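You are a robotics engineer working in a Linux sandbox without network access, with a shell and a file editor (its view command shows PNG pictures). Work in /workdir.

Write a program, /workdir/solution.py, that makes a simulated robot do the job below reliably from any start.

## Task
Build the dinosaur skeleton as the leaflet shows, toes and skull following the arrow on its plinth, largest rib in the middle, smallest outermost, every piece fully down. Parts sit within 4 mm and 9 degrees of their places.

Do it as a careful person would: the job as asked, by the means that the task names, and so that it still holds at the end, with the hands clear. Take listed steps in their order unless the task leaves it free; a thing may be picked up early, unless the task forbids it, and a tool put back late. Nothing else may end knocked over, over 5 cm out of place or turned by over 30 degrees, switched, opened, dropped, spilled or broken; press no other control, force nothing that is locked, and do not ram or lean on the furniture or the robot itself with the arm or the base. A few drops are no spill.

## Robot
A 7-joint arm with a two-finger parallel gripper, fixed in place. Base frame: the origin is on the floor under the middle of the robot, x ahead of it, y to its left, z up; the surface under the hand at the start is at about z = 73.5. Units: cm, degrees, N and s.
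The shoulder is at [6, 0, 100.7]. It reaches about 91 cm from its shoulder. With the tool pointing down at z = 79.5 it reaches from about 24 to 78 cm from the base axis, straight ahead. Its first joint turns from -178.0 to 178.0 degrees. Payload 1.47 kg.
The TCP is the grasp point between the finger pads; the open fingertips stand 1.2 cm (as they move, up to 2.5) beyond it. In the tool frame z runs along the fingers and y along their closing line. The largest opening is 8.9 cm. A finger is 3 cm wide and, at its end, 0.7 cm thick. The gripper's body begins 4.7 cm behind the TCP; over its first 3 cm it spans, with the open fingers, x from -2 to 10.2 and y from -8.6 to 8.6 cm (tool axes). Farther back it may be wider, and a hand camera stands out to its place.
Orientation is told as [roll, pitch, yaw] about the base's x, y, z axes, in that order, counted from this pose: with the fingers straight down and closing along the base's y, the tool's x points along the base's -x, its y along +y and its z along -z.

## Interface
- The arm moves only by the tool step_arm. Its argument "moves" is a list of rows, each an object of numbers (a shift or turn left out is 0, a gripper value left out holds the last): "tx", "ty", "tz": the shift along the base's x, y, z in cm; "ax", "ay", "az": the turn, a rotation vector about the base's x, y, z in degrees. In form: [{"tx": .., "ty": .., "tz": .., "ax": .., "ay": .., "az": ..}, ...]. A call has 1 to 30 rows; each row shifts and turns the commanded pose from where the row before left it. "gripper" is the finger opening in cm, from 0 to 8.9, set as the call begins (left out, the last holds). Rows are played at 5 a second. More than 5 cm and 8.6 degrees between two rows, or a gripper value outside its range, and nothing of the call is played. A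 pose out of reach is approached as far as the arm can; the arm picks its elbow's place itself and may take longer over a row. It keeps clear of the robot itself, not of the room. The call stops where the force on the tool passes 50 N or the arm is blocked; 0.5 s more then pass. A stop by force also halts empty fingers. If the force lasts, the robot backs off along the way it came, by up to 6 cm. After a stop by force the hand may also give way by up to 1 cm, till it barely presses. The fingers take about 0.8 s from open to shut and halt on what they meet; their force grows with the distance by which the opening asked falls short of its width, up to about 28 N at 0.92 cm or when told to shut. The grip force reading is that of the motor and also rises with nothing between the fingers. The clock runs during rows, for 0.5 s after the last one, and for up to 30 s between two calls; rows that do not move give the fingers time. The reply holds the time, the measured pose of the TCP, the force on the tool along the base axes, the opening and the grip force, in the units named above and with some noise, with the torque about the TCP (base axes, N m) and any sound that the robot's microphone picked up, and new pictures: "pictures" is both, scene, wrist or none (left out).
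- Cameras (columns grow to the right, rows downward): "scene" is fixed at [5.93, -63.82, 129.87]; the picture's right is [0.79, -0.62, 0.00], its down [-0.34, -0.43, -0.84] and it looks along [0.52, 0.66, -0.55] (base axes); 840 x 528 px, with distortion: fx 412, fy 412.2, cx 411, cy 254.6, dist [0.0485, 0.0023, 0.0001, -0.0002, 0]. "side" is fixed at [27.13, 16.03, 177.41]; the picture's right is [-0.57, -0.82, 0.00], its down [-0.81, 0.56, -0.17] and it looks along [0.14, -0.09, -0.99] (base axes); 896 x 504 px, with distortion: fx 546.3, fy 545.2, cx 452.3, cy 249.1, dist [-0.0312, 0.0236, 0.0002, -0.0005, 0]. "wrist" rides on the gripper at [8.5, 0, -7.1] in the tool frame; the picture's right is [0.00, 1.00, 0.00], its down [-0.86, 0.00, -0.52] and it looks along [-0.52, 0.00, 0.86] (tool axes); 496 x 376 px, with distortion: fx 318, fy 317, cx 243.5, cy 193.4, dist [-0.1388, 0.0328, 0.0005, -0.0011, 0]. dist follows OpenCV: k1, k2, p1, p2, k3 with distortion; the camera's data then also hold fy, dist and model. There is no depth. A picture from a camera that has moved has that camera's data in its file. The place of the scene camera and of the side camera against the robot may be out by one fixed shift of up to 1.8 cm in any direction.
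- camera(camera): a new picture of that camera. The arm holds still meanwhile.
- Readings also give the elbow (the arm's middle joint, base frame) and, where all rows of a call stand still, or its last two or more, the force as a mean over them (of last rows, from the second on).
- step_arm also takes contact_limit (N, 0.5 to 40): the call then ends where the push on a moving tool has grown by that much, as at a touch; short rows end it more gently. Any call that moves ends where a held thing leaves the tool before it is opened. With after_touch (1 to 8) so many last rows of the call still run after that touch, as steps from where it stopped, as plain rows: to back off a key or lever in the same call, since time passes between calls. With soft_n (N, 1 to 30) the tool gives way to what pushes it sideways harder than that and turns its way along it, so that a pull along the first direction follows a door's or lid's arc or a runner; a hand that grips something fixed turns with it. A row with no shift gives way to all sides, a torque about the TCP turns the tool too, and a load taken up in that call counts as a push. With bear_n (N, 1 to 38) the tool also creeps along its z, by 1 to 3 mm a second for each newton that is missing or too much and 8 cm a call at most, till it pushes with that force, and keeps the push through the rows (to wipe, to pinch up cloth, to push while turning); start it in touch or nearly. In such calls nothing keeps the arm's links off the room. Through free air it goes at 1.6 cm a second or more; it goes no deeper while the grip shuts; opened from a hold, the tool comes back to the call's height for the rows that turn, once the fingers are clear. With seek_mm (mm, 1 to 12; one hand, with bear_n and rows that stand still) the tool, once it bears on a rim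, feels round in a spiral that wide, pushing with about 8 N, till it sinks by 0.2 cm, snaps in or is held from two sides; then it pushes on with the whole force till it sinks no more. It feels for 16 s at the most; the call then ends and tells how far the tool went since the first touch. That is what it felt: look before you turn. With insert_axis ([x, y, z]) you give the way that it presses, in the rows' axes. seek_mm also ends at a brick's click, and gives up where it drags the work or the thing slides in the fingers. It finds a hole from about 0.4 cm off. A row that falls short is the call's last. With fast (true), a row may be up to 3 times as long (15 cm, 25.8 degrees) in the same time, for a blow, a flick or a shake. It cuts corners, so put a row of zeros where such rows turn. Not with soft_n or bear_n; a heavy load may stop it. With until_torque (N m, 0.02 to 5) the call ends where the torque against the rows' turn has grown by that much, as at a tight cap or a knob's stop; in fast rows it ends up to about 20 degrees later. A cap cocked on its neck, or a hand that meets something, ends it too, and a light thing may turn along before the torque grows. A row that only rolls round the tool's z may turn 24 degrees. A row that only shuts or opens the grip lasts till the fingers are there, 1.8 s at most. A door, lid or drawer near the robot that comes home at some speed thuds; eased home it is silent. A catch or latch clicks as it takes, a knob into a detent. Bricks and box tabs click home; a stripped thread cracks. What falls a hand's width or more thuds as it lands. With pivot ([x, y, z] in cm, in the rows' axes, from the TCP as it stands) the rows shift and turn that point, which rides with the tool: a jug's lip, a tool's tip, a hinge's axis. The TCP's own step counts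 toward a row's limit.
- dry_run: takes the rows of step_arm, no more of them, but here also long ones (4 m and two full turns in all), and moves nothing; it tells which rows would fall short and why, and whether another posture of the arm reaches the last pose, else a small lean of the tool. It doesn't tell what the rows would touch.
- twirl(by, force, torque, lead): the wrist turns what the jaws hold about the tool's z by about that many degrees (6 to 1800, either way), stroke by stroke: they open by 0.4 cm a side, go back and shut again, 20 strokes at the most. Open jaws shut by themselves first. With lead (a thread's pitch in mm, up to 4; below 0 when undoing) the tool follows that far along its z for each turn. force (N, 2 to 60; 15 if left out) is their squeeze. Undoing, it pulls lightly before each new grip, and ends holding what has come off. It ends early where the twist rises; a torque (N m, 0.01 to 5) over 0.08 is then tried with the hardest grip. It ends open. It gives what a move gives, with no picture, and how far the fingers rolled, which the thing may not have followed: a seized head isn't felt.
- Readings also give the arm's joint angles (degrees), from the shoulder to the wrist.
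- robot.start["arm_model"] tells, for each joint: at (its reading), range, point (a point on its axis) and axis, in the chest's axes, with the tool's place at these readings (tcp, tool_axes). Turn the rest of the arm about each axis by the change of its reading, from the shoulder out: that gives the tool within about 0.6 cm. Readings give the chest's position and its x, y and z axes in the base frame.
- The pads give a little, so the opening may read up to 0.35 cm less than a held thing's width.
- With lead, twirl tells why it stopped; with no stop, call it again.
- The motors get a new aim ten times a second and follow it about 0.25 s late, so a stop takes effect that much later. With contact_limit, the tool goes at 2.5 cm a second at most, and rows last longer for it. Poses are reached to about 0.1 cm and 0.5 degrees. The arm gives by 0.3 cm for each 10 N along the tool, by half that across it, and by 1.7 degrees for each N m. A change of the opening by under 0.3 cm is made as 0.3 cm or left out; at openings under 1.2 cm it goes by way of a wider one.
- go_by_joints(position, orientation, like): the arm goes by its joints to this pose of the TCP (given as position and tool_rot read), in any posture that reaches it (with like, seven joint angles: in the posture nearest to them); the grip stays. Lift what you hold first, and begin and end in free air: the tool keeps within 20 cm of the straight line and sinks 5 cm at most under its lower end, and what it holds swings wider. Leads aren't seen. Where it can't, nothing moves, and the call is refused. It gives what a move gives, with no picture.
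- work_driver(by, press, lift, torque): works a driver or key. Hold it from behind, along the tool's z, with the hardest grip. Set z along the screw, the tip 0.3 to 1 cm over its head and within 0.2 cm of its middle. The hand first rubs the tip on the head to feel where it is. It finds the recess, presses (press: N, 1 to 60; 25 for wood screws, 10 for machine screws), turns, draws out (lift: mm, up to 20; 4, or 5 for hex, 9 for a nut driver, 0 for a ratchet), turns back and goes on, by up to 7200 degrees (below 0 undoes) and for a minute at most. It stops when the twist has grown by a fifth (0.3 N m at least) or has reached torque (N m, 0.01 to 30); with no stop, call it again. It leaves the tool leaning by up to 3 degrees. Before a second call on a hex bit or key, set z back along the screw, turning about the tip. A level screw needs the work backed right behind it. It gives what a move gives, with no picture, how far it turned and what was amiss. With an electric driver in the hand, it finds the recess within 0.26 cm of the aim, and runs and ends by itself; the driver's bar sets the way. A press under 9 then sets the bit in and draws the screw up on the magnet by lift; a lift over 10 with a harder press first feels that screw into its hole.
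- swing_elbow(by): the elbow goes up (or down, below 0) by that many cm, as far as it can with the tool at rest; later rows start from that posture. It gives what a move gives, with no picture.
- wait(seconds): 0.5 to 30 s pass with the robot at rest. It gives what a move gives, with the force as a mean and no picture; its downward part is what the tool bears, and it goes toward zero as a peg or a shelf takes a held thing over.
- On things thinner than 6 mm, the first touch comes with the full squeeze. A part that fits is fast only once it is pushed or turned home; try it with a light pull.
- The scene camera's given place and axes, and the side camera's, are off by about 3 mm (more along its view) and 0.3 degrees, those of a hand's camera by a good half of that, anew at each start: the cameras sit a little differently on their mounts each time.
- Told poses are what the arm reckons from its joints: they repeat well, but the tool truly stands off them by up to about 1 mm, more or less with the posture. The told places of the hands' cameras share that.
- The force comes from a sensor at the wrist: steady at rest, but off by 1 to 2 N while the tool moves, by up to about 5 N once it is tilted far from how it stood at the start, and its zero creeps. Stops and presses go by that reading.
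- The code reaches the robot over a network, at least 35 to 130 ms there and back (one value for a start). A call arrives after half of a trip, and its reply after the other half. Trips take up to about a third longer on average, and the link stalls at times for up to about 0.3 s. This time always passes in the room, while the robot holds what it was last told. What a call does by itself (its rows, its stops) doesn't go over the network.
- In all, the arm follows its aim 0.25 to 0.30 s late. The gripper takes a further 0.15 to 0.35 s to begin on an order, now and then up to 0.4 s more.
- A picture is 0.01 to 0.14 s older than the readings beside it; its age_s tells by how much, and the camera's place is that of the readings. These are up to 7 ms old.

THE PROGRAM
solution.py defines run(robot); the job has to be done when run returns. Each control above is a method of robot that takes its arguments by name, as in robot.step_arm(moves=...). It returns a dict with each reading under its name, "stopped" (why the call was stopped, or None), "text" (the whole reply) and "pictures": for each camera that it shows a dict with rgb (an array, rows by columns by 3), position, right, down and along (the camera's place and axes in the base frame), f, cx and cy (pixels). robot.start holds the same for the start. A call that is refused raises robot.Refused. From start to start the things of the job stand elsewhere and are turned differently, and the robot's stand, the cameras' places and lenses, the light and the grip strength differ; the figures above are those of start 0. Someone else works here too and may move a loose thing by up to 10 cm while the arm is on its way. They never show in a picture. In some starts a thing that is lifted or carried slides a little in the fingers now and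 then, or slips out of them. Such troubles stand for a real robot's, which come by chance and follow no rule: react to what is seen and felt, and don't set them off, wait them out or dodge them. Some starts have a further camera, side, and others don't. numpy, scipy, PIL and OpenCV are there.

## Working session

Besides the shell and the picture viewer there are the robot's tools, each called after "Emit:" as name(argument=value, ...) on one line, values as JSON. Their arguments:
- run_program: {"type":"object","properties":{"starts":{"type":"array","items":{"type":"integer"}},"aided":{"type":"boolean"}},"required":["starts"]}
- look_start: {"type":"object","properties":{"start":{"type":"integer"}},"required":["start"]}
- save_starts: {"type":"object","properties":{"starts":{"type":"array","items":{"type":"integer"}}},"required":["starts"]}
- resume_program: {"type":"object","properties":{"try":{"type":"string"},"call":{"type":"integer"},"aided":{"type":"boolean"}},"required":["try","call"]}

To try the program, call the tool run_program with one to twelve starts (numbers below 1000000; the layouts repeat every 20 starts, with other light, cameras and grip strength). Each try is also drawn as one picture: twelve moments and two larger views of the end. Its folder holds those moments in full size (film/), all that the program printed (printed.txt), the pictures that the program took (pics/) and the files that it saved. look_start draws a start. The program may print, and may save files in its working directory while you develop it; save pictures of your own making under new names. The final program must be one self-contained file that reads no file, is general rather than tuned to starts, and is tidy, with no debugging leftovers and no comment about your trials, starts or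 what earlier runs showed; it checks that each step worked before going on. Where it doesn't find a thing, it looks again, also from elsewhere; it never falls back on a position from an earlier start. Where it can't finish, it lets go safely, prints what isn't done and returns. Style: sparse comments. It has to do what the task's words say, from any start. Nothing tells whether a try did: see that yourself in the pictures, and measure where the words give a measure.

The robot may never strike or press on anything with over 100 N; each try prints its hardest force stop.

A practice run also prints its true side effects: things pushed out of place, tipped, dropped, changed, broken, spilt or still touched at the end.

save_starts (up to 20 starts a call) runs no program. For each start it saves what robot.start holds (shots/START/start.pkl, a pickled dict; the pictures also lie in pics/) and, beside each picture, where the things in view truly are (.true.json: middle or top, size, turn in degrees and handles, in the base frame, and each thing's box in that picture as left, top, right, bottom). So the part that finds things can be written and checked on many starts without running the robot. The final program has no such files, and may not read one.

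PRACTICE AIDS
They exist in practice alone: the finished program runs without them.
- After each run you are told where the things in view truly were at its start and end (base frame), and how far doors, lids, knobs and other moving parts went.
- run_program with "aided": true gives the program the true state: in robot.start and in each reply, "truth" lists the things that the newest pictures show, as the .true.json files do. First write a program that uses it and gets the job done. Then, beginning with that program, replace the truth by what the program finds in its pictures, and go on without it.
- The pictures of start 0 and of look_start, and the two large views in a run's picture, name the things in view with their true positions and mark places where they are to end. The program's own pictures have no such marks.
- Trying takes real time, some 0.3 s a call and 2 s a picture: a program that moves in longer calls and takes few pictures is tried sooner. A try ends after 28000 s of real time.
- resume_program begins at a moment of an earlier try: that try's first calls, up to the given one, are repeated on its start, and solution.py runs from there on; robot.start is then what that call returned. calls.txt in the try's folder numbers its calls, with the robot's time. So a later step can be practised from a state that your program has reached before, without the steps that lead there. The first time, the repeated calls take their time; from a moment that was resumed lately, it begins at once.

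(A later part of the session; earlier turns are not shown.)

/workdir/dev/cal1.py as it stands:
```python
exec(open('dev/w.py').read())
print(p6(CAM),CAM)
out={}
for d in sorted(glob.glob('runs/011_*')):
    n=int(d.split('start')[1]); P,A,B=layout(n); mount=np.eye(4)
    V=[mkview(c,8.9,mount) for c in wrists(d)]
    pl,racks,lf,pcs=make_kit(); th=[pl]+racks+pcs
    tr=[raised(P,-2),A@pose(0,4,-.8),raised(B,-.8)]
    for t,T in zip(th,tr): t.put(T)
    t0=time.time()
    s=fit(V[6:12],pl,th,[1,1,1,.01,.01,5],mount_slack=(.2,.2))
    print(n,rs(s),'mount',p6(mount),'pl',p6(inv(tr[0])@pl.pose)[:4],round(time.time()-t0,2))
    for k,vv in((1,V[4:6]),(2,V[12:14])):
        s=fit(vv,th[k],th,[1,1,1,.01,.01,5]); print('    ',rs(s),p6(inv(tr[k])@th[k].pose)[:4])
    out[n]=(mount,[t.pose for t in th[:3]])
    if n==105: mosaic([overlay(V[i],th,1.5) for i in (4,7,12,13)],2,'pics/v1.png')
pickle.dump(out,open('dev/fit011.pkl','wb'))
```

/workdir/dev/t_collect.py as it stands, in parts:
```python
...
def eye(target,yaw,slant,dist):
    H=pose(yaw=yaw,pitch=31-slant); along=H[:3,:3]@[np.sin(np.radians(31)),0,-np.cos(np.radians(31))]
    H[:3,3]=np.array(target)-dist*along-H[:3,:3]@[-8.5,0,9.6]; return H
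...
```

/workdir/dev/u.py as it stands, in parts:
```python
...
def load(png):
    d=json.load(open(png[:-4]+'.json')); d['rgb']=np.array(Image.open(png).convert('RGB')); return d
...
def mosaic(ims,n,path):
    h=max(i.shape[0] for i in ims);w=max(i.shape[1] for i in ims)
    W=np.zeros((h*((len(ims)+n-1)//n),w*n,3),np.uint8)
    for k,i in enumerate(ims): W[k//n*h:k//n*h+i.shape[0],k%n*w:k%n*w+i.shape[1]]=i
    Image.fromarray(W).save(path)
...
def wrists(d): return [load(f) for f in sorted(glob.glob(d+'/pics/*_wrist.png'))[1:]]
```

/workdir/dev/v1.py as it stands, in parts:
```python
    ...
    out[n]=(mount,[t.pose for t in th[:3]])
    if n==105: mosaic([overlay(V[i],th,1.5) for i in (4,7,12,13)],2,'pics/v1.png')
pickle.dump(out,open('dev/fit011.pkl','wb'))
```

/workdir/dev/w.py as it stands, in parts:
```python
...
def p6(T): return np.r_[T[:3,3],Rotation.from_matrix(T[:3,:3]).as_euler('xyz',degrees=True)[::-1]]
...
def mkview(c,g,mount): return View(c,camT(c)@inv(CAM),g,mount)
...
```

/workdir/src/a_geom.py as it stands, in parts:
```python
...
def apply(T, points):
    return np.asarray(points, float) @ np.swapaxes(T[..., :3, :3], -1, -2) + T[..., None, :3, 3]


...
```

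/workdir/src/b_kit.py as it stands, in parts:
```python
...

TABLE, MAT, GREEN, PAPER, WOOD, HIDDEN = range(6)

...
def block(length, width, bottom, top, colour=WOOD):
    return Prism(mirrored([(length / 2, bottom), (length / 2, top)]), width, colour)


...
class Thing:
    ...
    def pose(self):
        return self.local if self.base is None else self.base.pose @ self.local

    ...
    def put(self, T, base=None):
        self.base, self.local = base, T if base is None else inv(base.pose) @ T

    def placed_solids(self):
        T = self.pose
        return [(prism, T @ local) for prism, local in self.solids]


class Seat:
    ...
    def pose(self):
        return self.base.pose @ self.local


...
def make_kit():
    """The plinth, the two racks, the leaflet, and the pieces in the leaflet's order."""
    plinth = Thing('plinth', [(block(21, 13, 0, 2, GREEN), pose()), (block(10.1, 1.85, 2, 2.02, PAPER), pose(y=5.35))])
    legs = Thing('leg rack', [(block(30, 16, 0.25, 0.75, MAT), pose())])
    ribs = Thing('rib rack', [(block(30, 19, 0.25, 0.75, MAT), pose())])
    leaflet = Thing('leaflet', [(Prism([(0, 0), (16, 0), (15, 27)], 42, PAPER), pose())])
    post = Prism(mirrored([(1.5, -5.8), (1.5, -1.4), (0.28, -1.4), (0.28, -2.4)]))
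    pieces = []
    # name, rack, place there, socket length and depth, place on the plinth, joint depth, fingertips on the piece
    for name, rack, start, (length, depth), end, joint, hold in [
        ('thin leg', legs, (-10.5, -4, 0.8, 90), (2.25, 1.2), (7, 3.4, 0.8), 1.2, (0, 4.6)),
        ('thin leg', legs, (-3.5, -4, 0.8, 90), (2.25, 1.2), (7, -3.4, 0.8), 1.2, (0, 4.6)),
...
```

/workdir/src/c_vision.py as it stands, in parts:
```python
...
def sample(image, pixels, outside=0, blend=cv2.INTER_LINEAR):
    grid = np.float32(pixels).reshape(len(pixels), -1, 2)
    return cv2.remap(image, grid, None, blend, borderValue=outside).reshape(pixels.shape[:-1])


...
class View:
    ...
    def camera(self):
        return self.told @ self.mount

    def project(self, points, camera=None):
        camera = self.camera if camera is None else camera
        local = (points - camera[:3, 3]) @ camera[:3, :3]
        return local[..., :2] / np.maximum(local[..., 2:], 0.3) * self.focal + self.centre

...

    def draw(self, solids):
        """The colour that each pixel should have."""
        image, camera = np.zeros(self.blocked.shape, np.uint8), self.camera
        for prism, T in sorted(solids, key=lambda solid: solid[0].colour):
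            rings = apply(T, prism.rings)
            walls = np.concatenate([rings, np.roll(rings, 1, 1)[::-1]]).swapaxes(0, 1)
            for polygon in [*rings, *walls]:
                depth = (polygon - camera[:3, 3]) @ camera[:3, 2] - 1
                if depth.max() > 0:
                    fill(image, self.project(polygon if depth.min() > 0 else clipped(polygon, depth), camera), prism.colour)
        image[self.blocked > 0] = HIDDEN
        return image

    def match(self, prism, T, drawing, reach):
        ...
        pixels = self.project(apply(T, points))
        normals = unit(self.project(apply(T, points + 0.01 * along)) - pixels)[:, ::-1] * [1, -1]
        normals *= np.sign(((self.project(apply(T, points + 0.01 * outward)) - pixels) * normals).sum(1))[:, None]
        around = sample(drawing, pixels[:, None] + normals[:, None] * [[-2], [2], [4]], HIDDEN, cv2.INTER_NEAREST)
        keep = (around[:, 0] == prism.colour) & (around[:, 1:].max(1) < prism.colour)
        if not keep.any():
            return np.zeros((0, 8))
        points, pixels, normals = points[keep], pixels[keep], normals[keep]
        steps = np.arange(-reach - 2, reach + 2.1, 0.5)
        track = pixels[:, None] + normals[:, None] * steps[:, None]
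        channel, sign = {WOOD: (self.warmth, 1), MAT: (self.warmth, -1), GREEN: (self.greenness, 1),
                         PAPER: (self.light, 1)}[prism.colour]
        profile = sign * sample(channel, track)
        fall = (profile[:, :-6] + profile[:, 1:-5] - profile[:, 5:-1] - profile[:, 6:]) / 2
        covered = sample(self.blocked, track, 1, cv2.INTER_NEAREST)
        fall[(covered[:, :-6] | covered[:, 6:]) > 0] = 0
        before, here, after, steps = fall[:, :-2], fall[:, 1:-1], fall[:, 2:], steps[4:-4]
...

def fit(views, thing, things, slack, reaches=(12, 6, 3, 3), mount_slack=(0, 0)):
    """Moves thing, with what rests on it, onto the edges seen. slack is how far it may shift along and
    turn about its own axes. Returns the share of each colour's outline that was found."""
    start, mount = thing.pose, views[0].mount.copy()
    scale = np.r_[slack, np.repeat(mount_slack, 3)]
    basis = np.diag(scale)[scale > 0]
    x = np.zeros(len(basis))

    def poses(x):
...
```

```bash
cd /workdir && python3 - <<'E'
p='src/c_vision.py'; s=open(p).read()
old=s[s.index("        steps = np.arange(-reach - 2"):s.index("def fit(")]
new='''        shift, weight = self.edges(pixels, normals, prism.colour, reach)
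        return np.c_[apply(T, points), normals, pixels + normals * shift[:, None], weight]

    def edges(self, pixels, normals, colour, reach):
        """How far along each normal that colour ends, and how plainly."""
        steps = np.arange(-reach - 3.5, reach + 3.6, 0.5)
        track = pixels[:, None] + normals[:, None] * steps[:, None]
        hue = sample(self.warmth if colour in (WOOD, MAT) else self.greenness, track)
        hue *= 1 if colour in (WOOD, GREEN) else -1
        fall = (hue[:, :-6] + hue[:, 1:-5] - hue[:, 5:-1] - hue[:, 6:]) / 2
        covered = sample(self.blocked, track, 1, cv2.INTER_NEAREST)
        fall[(fall < 0) | (covered[:, :-6] + covered[:, 6:] > 0)] = 0
        steps = steps[3:-3]
        peaks = (fall >= np.maximum(np.roll(fall, 1, 1), np.roll(fall, -1, 1))) & (abs(steps) <= reach)
        merit = np.minimum(fall, 0.3 + 0.2 * fall) * peaks / (1 + (steps / reach) ** 2)
        # Blur carries a bright side's hue into a dark one; weighting by brightness undoes that.
        light = sample(self.light, track)
        mass = (fall * np.exp(light[:, 1:-5] + light[:, 5:-1] - 8)) ** 3 + 1e-12
        mass *= np.clip(3 - abs(steps - steps[merit.argmax(1), None]), 0, 1)
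        return mass @ steps / mass.sum(1), np.clip((merit.max(1) - 0.06) / 0.12, 0, 1)


'''
s=s.replace(old,new)
open(p,'w').write(s)
E
python3 dev/cal1.py; python3 dev/dims.py | grep -E "plinth|, 0\)"
```

```text
[ -8.51   -0.09    9.51   89.969   0.034 148.885] [[ 0.001  0.856  0.517 -8.51 ]
 [ 1.    -0.    -0.001 -0.09 ]
 [-0.001  0.517 -0.856  9.51 ]
 [ 0.     0.     0.     1.   ]]
100 {2: 0.99, 3: 0.8} mount [-0.042  0.028 -0.102 -0.106  0.215 -0.026] pl [ 0.108  0.096 -0.018 -0.456] 0.3
     {1: 0.96, 4: 0.97} [-0.141 -0.036 -0.005  0.03 ]
     {1: 0.98, 4: 0.96} [-0.055 -0.066 -0.058  0.043]
101 {2: 1.0, 3: 0.84} mount [-0.024 -0.022 -0.151 -0.113  0.096 -0.126] pl [-0.105  0.065  0.053  0.491] 0.31
     {1: 0.99, 4: 0.96} [ 0.036  0.12  -0.028 -0.089]
     {1: 0.98, 4: 0.96} [ 0.036  0.139  0.002 -0.01 ]
104 {2: 1.0, 3: 0.88} mount [-0.081 -0.166 -0.23  -0.071  0.119 -0.164] pl [-0.035  0.016 -0.03  -0.04 ] 0.32
     {1: 1.0, 4: 0.96} [-0.11  -0.02  -0.081  0.274]
     {1: 1.0, 4: 0.95} [-0.034  0.012 -0.055  0.21 ]
105 {2: 0.98, 3: 0.84} mount [-0.177 -0.056  0.162 -0.193  0.101 -0.092] pl [-0.005  0.099 -0.017  0.451] 0.31
     {1: 1.0, 4: 0.97} [ 0.089 -0.069 -0.042  0.007]
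     {1: 0.98, 4: 0.97} [ 0.085 -0.066  0.029  0.104]
107 {2: 1.0, 3: 0.84} mount [ 0.042 -0.119 -0.304 -0.012  0.15  -0.012] pl [-0.012 -0.064  0.099  0.27 ] 0.31
     {1: 0.98, 4: 0.96} [-0.022 -0.04   0.066  0.013]
     {1: 0.99, 4: 0.96} [ 0.006 -0.022  0.064  0.073]
109 {2: 1.0, 3: 0.87} mount [ 0.14  -0.071  0.162 -0.032  0.074 -0.235] pl [-0.067  0.048  0.022  0.527] 0.31
     {1: 0.99, 4: 0.97} [-0.068 -0.008  0.027  0.076]
     {1: 0.97, 4: 0.97} [-0.044 -0.03   0.018  0.229]
112 {2: 0.99, 3: 0.79} mount [-0.005 -0.001 -0.034  0.042  0.364 -0.118] pl [-0.069 -0.014  0.034  0.481] 0.31
     {1: 0.99, 4: 0.97} [-0.057  0.042  0.029  0.064]
     {1: 0.98, 4: 0.96} [-0.051  0.021  0.029  0.11 ]
113 {2: 1.0, 3: 0.86} mount [-0.053  0.09   0.168  0.055 -0.16  -0.157] pl [ 0.078 -0.014 -0.035 -0.069] 0.32
     {1: 0.98, 4: 0.95} [-0.035  0.057 -0.105  0.085]
     {1: 0.96, 4: 0.91} [-0.033  0.067 -0.163 -0.046]
117 {2: 0.96, 3: 0.79} mount [0.05  0.155 0.22  0.21  0.169 0.126] pl [ 0.076  0.042 -0.037 -0.27 ] 0.31
     {1: 0.99, 4: 0.97} [-0.04  -0.106 -0.01  -0.151]
     {1: 0.97, 4: 0.96} [-0.037 -0.097  0.001 -0.108]
119 {2: 0.99, 3: 0.79} mount [ 0.133 -0.102 -0.41   0.074  0.293  0.031] pl [-0.099 -0.115 -0.023  0.577] 0.31
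     {1: 0.99, 4: 0.97} [ 0.043  0.096 -0.059  0.009]
     {1: 0.97, 4: 0.96} [ 0.098  0.097 -0.016  0.194]
(0, 'plinth', 0) 11014 lo [-0.01  0.    0.2 ] hi [ 0.01  0.02 -0.01] mad 0.17
(0, 'plinth', 1) 4200 lo [ 0.02 -0.02 -0.01] hi [-0.02 -0.07 -0.07] mad 0.2
(1, 'leg rack', 0) 4055 lo [ 0.05  0.06 -0.06] hi [-0.06 -0.04  0.03] mad 0.19
(3, 'thin leg', 0) 1177 lo [-0.04  0.02 -0.  ] hi [0.02 0.01 0.06] mad 0.22
(4, 'thin leg', 0) 1119 lo [-0.05 -0.    0.04] hi [ 0.01 -0.02  0.07] mad 0.22
(5, 'thick leg', 0) 1155 lo [-0.05 -0.    0.02] hi [ 0.01 -0.02  0.06] mad 0.2
(6, 'thick leg', 0) 1096 lo [-0.02 -0.    0.05] hi [ 0.03 -0.    0.08] mad 0.25
(9, 'backbone', 0) 4575 lo [-0.02  0.01  0.02] hi [ 0.01  0.   -0.04] mad 0.15
(2, 'rib rack', 0) 4317 lo [0.   0.02 0.17] hi [-0.02 -0.02 -0.07] mad 0.19
(7, 'cross bar', 0) 676 lo [-0.09 -0.01 -0.35] hi [ 0.09  0.04 -0.01] mad 0.24
(8, 'cross bar', 0) 759 lo [-0.   -0.02  0.03] hi [ 0.03  0.02 -0.05] mad 0.12
(10, 'large rib', 0) 1725 lo [ 0.   -0.01  0.03] hi [ 0.    0.   -0.03] mad 0.15
(11, 'medium rib', 0) 1259 lo [-0.01 -0.   -0.12] hi [ 0.02  0.05 -0.02] mad 0.22
(12, 'medium rib', 0) 1229 lo [-0.03 -0.04 -0.06] hi [ 0.   -0.01 -0.01] mad 0.25
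(13, 'small rib', 0) 807 lo [-0.04  0.01  0.04] hi [0.02 0.01 0.02] mad 0.25
(14, 'small rib', 0) 799 lo [-0.07 -0.02 -0.1 ] hi [ 0.03  0.01 -0.02] mad 0.19
(15, 'tail bone', 0) 448 lo [-0.   -0.03 -0.  ] hi [-0.01 -0.01 -0.02] mad 0.16
(16, 'tail bone', 0) 436 lo [ 0.03 -0.04 -0.04] hi [-0.    0.   -0.03] mad 0.16
(17, 'skull', 0) 908 lo [ 0.03 -0.05 -0.11] hi [-0.1  -0.02 -0.09] mad 0.29
```

```bash
cd /workdir && python3 - <<'E'
p='src/c_vision.py'; s=open(p).read()
s=s.replace('''        hue = sample(self.warmth if colour in (WOOD, MAT) else self.greenness, track)
        hue *= 1 if colour in (WOOD, GREEN) else -1
''','''        hue = sample({GREEN: self.greenness, PAPER: self.light}.get(colour, self.warmth), track)
        hue *= -1 if colour == MAT else 1
''')
open(p,'w').write(s)
p='src/b_kit.py'; s=open(p).read()
s=s.replace('block(21, 13, 0, 2, GREEN)','block(21, 13, 0.15, 2, GREEN)').replace('0.25, 0.75','0.3, 0.7')
open(p,'w').write(s)
E
python3 dev/cal1.py | grep mount; python3 dev/dims.py | grep -E "plinth"; cat > dev/v2.py <<'E'
exec(open('dev/w.py').read())
F=pickle.load(open('dev/fit011.pkl','rb'))
np.set_printoptions(precision=2)
for n in F:
    mount,tr=F[n]; V=[mkview(c,8.9,mount) for c in wrists('runs/011_start%d'%n)]
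    pl,racks,lf,pcs=make_kit(); th=[pl]+racks+pcs
    for t,T in zip(th,tr): t.put(T)
    acc={k:[] for k in range(5)}
    for v in V[:6]+V[12:]:
        d=v.draw([s for t in th for s in t.placed_solids()]); f=np.dstack([v.warmth,v.greenness,v.light])
        for k in range(5):
            m=cv2.erode(np.uint8(d==k),np.ones((5,5)))>0
            if k==0: m&=cv2.dilate(np.uint8(d==GREEN),np.ones((45,45)))>0
            acc[k].append(f[m])
    t=np.median(np.concatenate(acc[0]),0); print(n,t)
    if n in(104,107,113,117):
      for k in range(5): print('    ',k,*np.percentile(np.concatenate(acc[k])-t,[3,50,97],axis=0).T)
L=pickle.load(open('runs/008_start0/log.pkl','rb'))
for i,l in enumerate(L):
    for t in l['truth']:
        if t['tilt']>30: print(i,t['name'],end='; ')
E
python3 dev/v2.py
```

```text
100 {2: 0.99, 3: 0.99} mount [-0.028  0.024 -0.09  -0.119  0.192 -0.029] pl [ 0.108  0.099 -0.026 -0.444] 0.35
101 {2: 1.0, 3: 1.0} mount [-0.045 -0.011 -0.116 -0.107  0.13  -0.097] pl [-0.104  0.07   0.028  0.492] 0.34
104 {2: 1.0, 3: 0.99} mount [-0.082 -0.161 -0.19  -0.062  0.117 -0.15 ] pl [-0.032  0.019 -0.061 -0.043] 0.35
105 {2: 0.99, 3: 0.96} mount [-0.165 -0.055  0.164 -0.215  0.084 -0.089] pl [-0.004  0.101 -0.018  0.462] 0.35
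107 {2: 1.0, 3: 0.99} mount [ 0.083 -0.101 -0.278 -0.022  0.077  0.024] pl [-0.014 -0.062  0.082  0.267] 0.36
109 {2: 1.0, 3: 0.93} mount [ 0.143 -0.073  0.193 -0.032  0.067 -0.234] pl [-0.066  0.051 -0.001  0.52 ] 0.34
112 {2: 1.0, 3: 1.0} mount [ 0.02   0.029 -0.049  0.116  0.302 -0.074] pl [-0.068 -0.001  0.05   0.401] 0.35
113 {2: 1.0, 3: 0.98} mount [-0.057  0.097  0.186  0.135 -0.169 -0.141] pl [ 0.083 -0.008 -0.044 -0.155] 0.35
117 {2: 0.99, 3: 1.0} mount [0.051 0.148 0.214 0.193 0.171 0.115] pl [ 0.08   0.044 -0.035 -0.269] 0.35
119 {2: 0.99, 3: 1.0} mount [ 0.13  -0.09  -0.397  0.069  0.297  0.048] pl [-0.094 -0.111 -0.028  0.591] 0.35
(0, 'plinth', 0) 10933 lo [-0.01 -0.    0.11] hi [ 0.    0.01 -0.  ] mad 0.16
(0, 'plinth', 1) 4200 lo [ 0.05 -0.    0.01] hi [-0.06 -0.08 -0.04] mad 0.13
100 [ 0.46 -0.16  4.86]
101 [ 0.37 -0.15  4.92]
104 [ 0.25 -0.11  5.08]
     0 [-0.05  0.    0.04] [-0.01  0.    0.02] [-0.3   0.    0.16]
     1 [-0.46 -0.44 -0.41] [0.16 0.18 0.19] [-0.94 -0.59 -0.34]
     2 [-0.1  -0.07  0.12] [0.28 0.32 0.36] [-1.31 -0.5  -0.38]
     3 [-0.12 -0.08 -0.01] [0.02 0.05 0.08] [-0.57 -0.04  0.26]
     4 [0.1  0.27 0.48] [-0.21 -0.09 -0.03] [-1.47 -0.73 -0.36]
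105 [ 0.3  -0.1   5.01]
107 [ 0.43 -0.16  4.84]
     0 [-0.05  0.    0.05] [-0.02  0.    0.02] [-0.32  0.    0.16]
     1 [-0.49 -0.45 -0.41] [0.15 0.18 0.2 ] [-1.02 -0.59 -0.36]
     2 [-0.13 -0.1   0.12] [0.28 0.32 0.36] [-1.24 -0.49 -0.4 ]
     3 [-0.16 -0.12  0.01] [0.01 0.06 0.08] [-0.73  0.01  0.27]
     4 [0.06 0.28 0.58] [-0.22 -0.1  -0.02] [-1.55 -0.75 -0.38]
109 [ 0.27 -0.1   4.7 ]
112 [ 0.41 -0.14  4.87]
113 [ 0.3  -0.1   4.82]
     0 [-0.05  0.    0.05] [-0.02  0.    0.02] [-0.28  0.    0.15]
     1 [-0.51 -0.46 -0.42] [0.15 0.18 0.21] [-1.   -0.6  -0.35]
     2 [-0.13 -0.09  0.13] [0.27 0.33 0.37] [-1.34 -0.5  -0.37]
     3 [-0.14 -0.11 -0.05] [0.03 0.06 0.08] [-0.38  0.06  0.35]
     4 [0.06 0.25 0.48] [-0.2  -0.09 -0.02] [-1.48 -0.73 -0.36]
117 [ 0.38 -0.13  4.86]
     0 [-0.05  0.    0.04] [-0.02  0.    0.02] [-0.28  0.    0.15]
     1 [-0.48 -0.45 -0.41] [0.15 0.18 0.2 ] [-1.08 -0.6  -0.31]
     2 [-0.12 -0.09  0.14] [0.27 0.32 0.36] [-1.34 -0.51 -0.36]
     3 [-0.13 -0.1  -0.03] [0.03 0.05 0.08] [-0.36  0.05  0.29]
     4 [0.09 0.29 0.48] [-0.2  -0.1  -0.03] [-1.46 -0.78 -0.39]
119 [ 0.38 -0.15  4.83]
7 thin leg; 8 thin leg; 9 thin leg; 10 thin leg; 11 thin leg; 12 thin leg; 13 thin leg; 14 thin leg; 15 thin leg; 16 thin leg; 17 thin leg; 18 thin leg; 19 thin leg; 20 thin leg; 20 cross bar; 21 thin leg; 21 cross bar; 22 thin leg; 22 cross bar; 23 thin leg; 23 cross bar; 24 thin leg; 24 cross bar; 25 thin leg; 25 cross bar; 26 thin leg; 26 cross bar; 27 thin leg; 27 cross bar; 28 thin leg; 28 cross bar; 29 thin leg; 29 cross bar; 30 thin leg; 30 cross bar; 31 thin leg; 31 cross bar; 32 thin leg; 32 cross bar; 33 thin leg; 33 cross bar; 34 thin leg; 34 cross bar; 35 thin leg; 35 cross bar; 36 thin leg; 36 cross bar; 37 thin leg; 37 cross bar; 38 thin leg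; 38 cross bar; 39 thin leg; 39 cross bar; 40 thin leg; 40 cross bar; 41 thin leg; 41 cross bar; 42 thin leg; 42 cross bar; 43 thin leg; 43 cross bar; 44 thin leg; 44 cross bar; 45 thin leg; 45 cross bar; 46 thin leg; 46 cross bar; 47 thin leg; 47 cross bar; 48 thin leg; 48 cross bar; 49 thin leg; 49 cross bar; 50 thin leg; 50 cross bar; 51 thin leg; 51 cross bar; 52 thin leg; 52 cross bar; 53 thin leg; 53 cross bar; 54 thin leg; 54 cross bar; 55 thin leg; 55 cross bar; 55 medium rib; 56 thin leg; 56 cross bar; 56 medium rib; 57 thin leg; 57 cross bar; 57 medium rib; 58 thin leg; 58 cross bar; 58 medium rib; 59 thin leg; 59 cross bar; 60 thin leg; 60 cross bar; 60 small rib; 60 medium rib; 60 small rib; 61 thin leg; 61 cross bar; 61 small rib; 61 medium rib; 61 small rib; 62 thin leg; 62 cross bar; 62 small rib; 62 medium rib; 62 small rib; 63 thin leg; 63 cross bar; 63 small rib; 63 medium rib; 63 small rib; 64 thin leg; 64 cross bar; 64 small rib; 64 medium rib; 64 small rib; 65 thin leg; 65 cross bar; 65 small rib; 65 medium rib; 65 tail bone; 66 thin leg; 66 cross bar; 66 small rib; 66 medium rib; 66 tail bone; 67 thin leg; 67 cross bar; 67 small rib; 67 medium rib; 67 tail bone; 68 thin leg; 68 cross bar; 68 small rib; 68 medium rib; 68 tail bone; 69 thin leg; 69 cross bar; 69 small rib; 69 medium rib; 69 tail bone; 70 thin leg; 70 cross bar; 70 small rib; 70 medium rib; 70 tail bone; 
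```

```bash
cd /workdir && python3 - <<'E'
p='src/b_kit.py'; s=open(p).read()
s=s.replace('block(10.1, 1.85, 2, 2.02, PAPER), pose(y=5.35)','block(10, 1.8, 1.98, 2, PAPER), pose(y=5.3)').replace('13, 0.15, 2','13, 0.22, 2')
s=s.replace("TABLE, MAT, GREEN, PAPER, WOOD, HIDDEN = range(6)","TABLE, MAT, GREEN, PAPER, WOOD, OTHER, HIDDEN = range(7)")
open(p,'w').write(s)
p='src/c_vision.py'; s=open(p).read()
s=s.replace('''    def draw(self, solids):''','''    def colours(self, table):
        """The colour that each pixel has, judged against the table's."""
        w, g, light = (cv2.GaussianBlur(channel, (0, 0), 0.8) - level
                       for channel, level in zip((self.warmth, self.greenness, self.light), table))
        return np.uint8(np.select(
            [self.blocked > 0, (light < -2) | (abs(w) > 0.8), (g > 0.17) & (w > -0.27), (w > 0.13) & (g < 0.05),
             (abs(w + 0.47) < 0.15) & (g > 0.1), (w > -0.085) & (g < 0.05), (w > -0.32) & (light > -0.2)],
            [HIDDEN, OTHER, GREEN, WOOD, MAT, TABLE, PAPER], OTHER))

    def draw(self, solids):''')
s=s.replace('''def fit(''','''def table_colour(views):
    """Warmth, greenness and light of the table: the hue that has the mats' and the plinth's hues beside it."""
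    pixels = np.concatenate([np.dstack([v.warmth, v.greenness, v.light])[v.blocked == 0][::5] for v in views])
    bins = np.arange(-1.2, 1.2, 0.02)
    counts = np.histogram2d(pixels[:, 0], pixels[:, 1], (bins, bins))[0]
    wide = cv2.GaussianBlur(counts, (0, 0), 2)
    support = counts * (np.roll(wide, (22, -9), (0, 1)) + 1) * (np.roll(wide, (4, -16), (0, 1)) + 1)
    hue = bins[list(np.unravel_index(support.argmax(), support.shape))] + 0.01
    return np.median(pixels[(abs(pixels[:, :2] - hue) < (0.08, 0.04)).all(1)], axis=0)


class Plan:
    """The table as seen from straight above, in 1 cm cells round the robot."""
    HALF = 110

    def __init__(self, views, table, height):
        span = np.arange(-self.HALF, self.HALF + 1.0)
        self.points = np.stack(np.meshgrid(span, span, [height]), -1)[:, :, 0]
        self.colours = np.full(self.points.shape[:2], HIDDEN, np.uint8)
        nearest = np.full(self.colours.shape, np.inf)
        for view in views:
            seen = sample(view.colours(table), view.project(self.points), HIDDEN, cv2.INTER_NEAREST)
            away = norm(self.points - view.camera[:3, 3], axis=2)
            better = (seen != HIDDEN) & (away < nearest)
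            self.colours[better], nearest[better] = seen[better], away[better]

    def places(self, colour, length, width, count=3):
        """Likely poses of a rectangle of that colour on the table, each both ways round."""
        own = np.float32(self.colours == colour) + np.float32(0.6) * (self.colours == WOOD) - (self.colours == TABLE)
        x, y = np.meshgrid(*[np.arange(-30, 31)] * 2)
        yaws, scores = np.arange(0, 180, 3), []
        for yaw in np.radians(yaws):
            out = np.maximum(abs(x * np.cos(yaw) + y * np.sin(yaw)) - length / 2,
                             abs(y * np.cos(yaw) - x * np.sin(yaw)) - width / 2)
            scores.append(cv2.filter2D(own, -1, np.clip(-2 * out, -1, 1) * (out < 2) / (length * width)))
        scores, found = np.array(scores), []
        while len(found) < 2 * count and scores.max() > 0.45:
            k, row, column = np.unravel_index(scores.argmax(), scores.shape)
            found += [pose(*self.points[row, column], yaws[k] + flip) for flip in (0, 180)]
            scores[:, norm(self.points - self.points[row, column], axis=2) < 15] = 0
        return found


def fit(''')
open(p,'w').write(s)
E
cat >> dev/w.py <<'E'
PAL=np.uint8([(220,200,160),(60,90,200),(0,160,0),(255,255,255),(200,60,0),(90,90,90),(0,0,0)])
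E
cat > dev/v2.py <<'E'
exec(open('dev/w.py').read())
F=pickle.load(open('dev/fit011.pkl','rb'))
np.set_printoptions(precision=1)
ims=[]
for n in F:
    mount,tr=F[n]; V=[mkview(c,8.9,np.eye(4)) for c in wrists('runs/011_start%d'%n)[:4]]
    t0=time.time(); tc=table_colour(V); pn=Plan(V,tc,73.5); ims.append(cv2.resize(PAL[pn.colours[::-1,60:]],None,fx=1.8,fy=1.8,interpolation=0))
    pl,racks,lf,pcs=make_kit(); th=[pl]+racks+pcs
    print(n,end=' ')
    for t,T,a in zip(th,tr,((GREEN,21,13),(MAT,30,16),(MAT,30,19))):
        r=[]
        for c in pn.places(*a):
            t.put(c); s=fit(V,t,[o for o in th if t in (o,o.base)],[2,2,1,0,0,5],(10,5,3)); r.append((round(min(s.values()),2),p6(inv(T)@t.pose)[:4]))
        r.sort(key=lambda x:-x[0]); print([float(x[0]) for x in r],r[0][1],end=' ')
    print(round(time.time()-t0,1))
mosaic(ims,5,'pics/v1.png')
L=pickle.load(open('runs/008_start0/log.pkl','rb')); V=[mkview(l['pic'],l['g'],np.eye(4)) for l in L]
tc=table_colour(V[::5]); print(tc.tolist())
mosaic([V[i].rgb.astype(np.uint8) for i in (7,27,67)]+[PAL[V[i].colours(tc)] for i in (7,27,67)],3,'pics/v2.png')
E
python3 dev/v2.py
```

```text
100 [0.91, 0.19] [ 0.  -0.1 -0.1  0.1] [0.94, 0.1, 0.09, 0.08, 0.0, 0.0] [-0.   0.  -0.1 -0.1] [0.96, 0.39, 0.02, 0.02, 0.0, 0.0] [ 0.1  0.1 -0.1 -0.2] 2.0
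101 [0.99, 0.0] [-0.1  0.2 -0.1 -0. ] [0.78, 0.05, 0.04, 0.03] [ 0.1  0.1 -0.1 -0.2] [0.93, 0.37, 0.12, 0.12] [ 0.1  0.  -0.3 -0.1] 1.6
104 [0.99, 0.14] [-0.   0.1 -0.1 -0.1] [0.96, 0.07, 0.06, 0.06] [-0.1 -0.1 -0.1 -0.1] [0.97, 0.4, 0.07, 0.05] [-0.1  0.  -0.1 -0.1] 1.6
105 [0.98, 0.0] [ 0.1  0.1  0.2 -0.3] [0.97, 0.07, 0.05, 0.04] [ 0.1 -0.1  0.1 -0.2] [0.96, 0.45, 0.05, 0.04] [-0.  -0.1  0.3 -0.3] 1.6
107 [0.98, 0.27] [-0.2  0.  -0.1 -0.1] [0.9, 0.1, 0.1, 0.08, 0.0, 0.0] [-0.2  0.1 -0.2 -0.1] [0.88, 0.37, 0.09, 0.06, 0.01, 0.0] [-0.2  0.2 -0.1 -0. ] 2.0
109 [0.99, 0.0] [ 0.2  0.1  0.1 -0. ] [0.96, 0.1, 0.04, 0.04] [ 0.   0.2  0.1 -0.1] [0.97, 0.41, 0.06, 0.05] [ 0.1  0.1  0.1 -0. ] 1.6
112 [0.99, 0.03] [ 0.   0.3 -0.1  0.2] [0.96, 0.05, 0.05, 0.03, 0.03, 0.01] [-0.1  0.3 -0.1  0. ] [0.97, 0.39, 0.12, 0.11, 0.0, 0.0] [ 0.1  0.2 -0.1  0.1] 2.0
113 [0.87, 0.0] [ 0.2 -0.1 -0.   0.2] [0.79, 0.09, 0.05, 0.02, 0.01, 0.01] [ 0.3  0.2 -0.2  0.2] [0.95, 0.38, 0.07, 0.06, 0.01, 0.01] [ 0.3 -0.2  0.2  0.3] 2.0
117 [0.85, 0.0] [-0.2 -0.   0.1  0.3] [0.93, 0.07, 0.06, 0.05] [-0.1  0.2  0.3  0.1] [0.93, 0.42, 0.05, 0.04] [0.1 0.1 0.1 0.4] 1.6
119 [0.83, 0.01] [ 0.1 -0.4 -0.1 -0. ] [0.83, 0.09, 0.06, 0.05] [-0.3  0.2  0.  -0.2] [0.96, 0.44, 0.06, 0.04] [ 0.   0.4 -0.3  0. ] 1.5
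[0.5100154876708984, -0.21736812591552734, 4.751558303833008]
```

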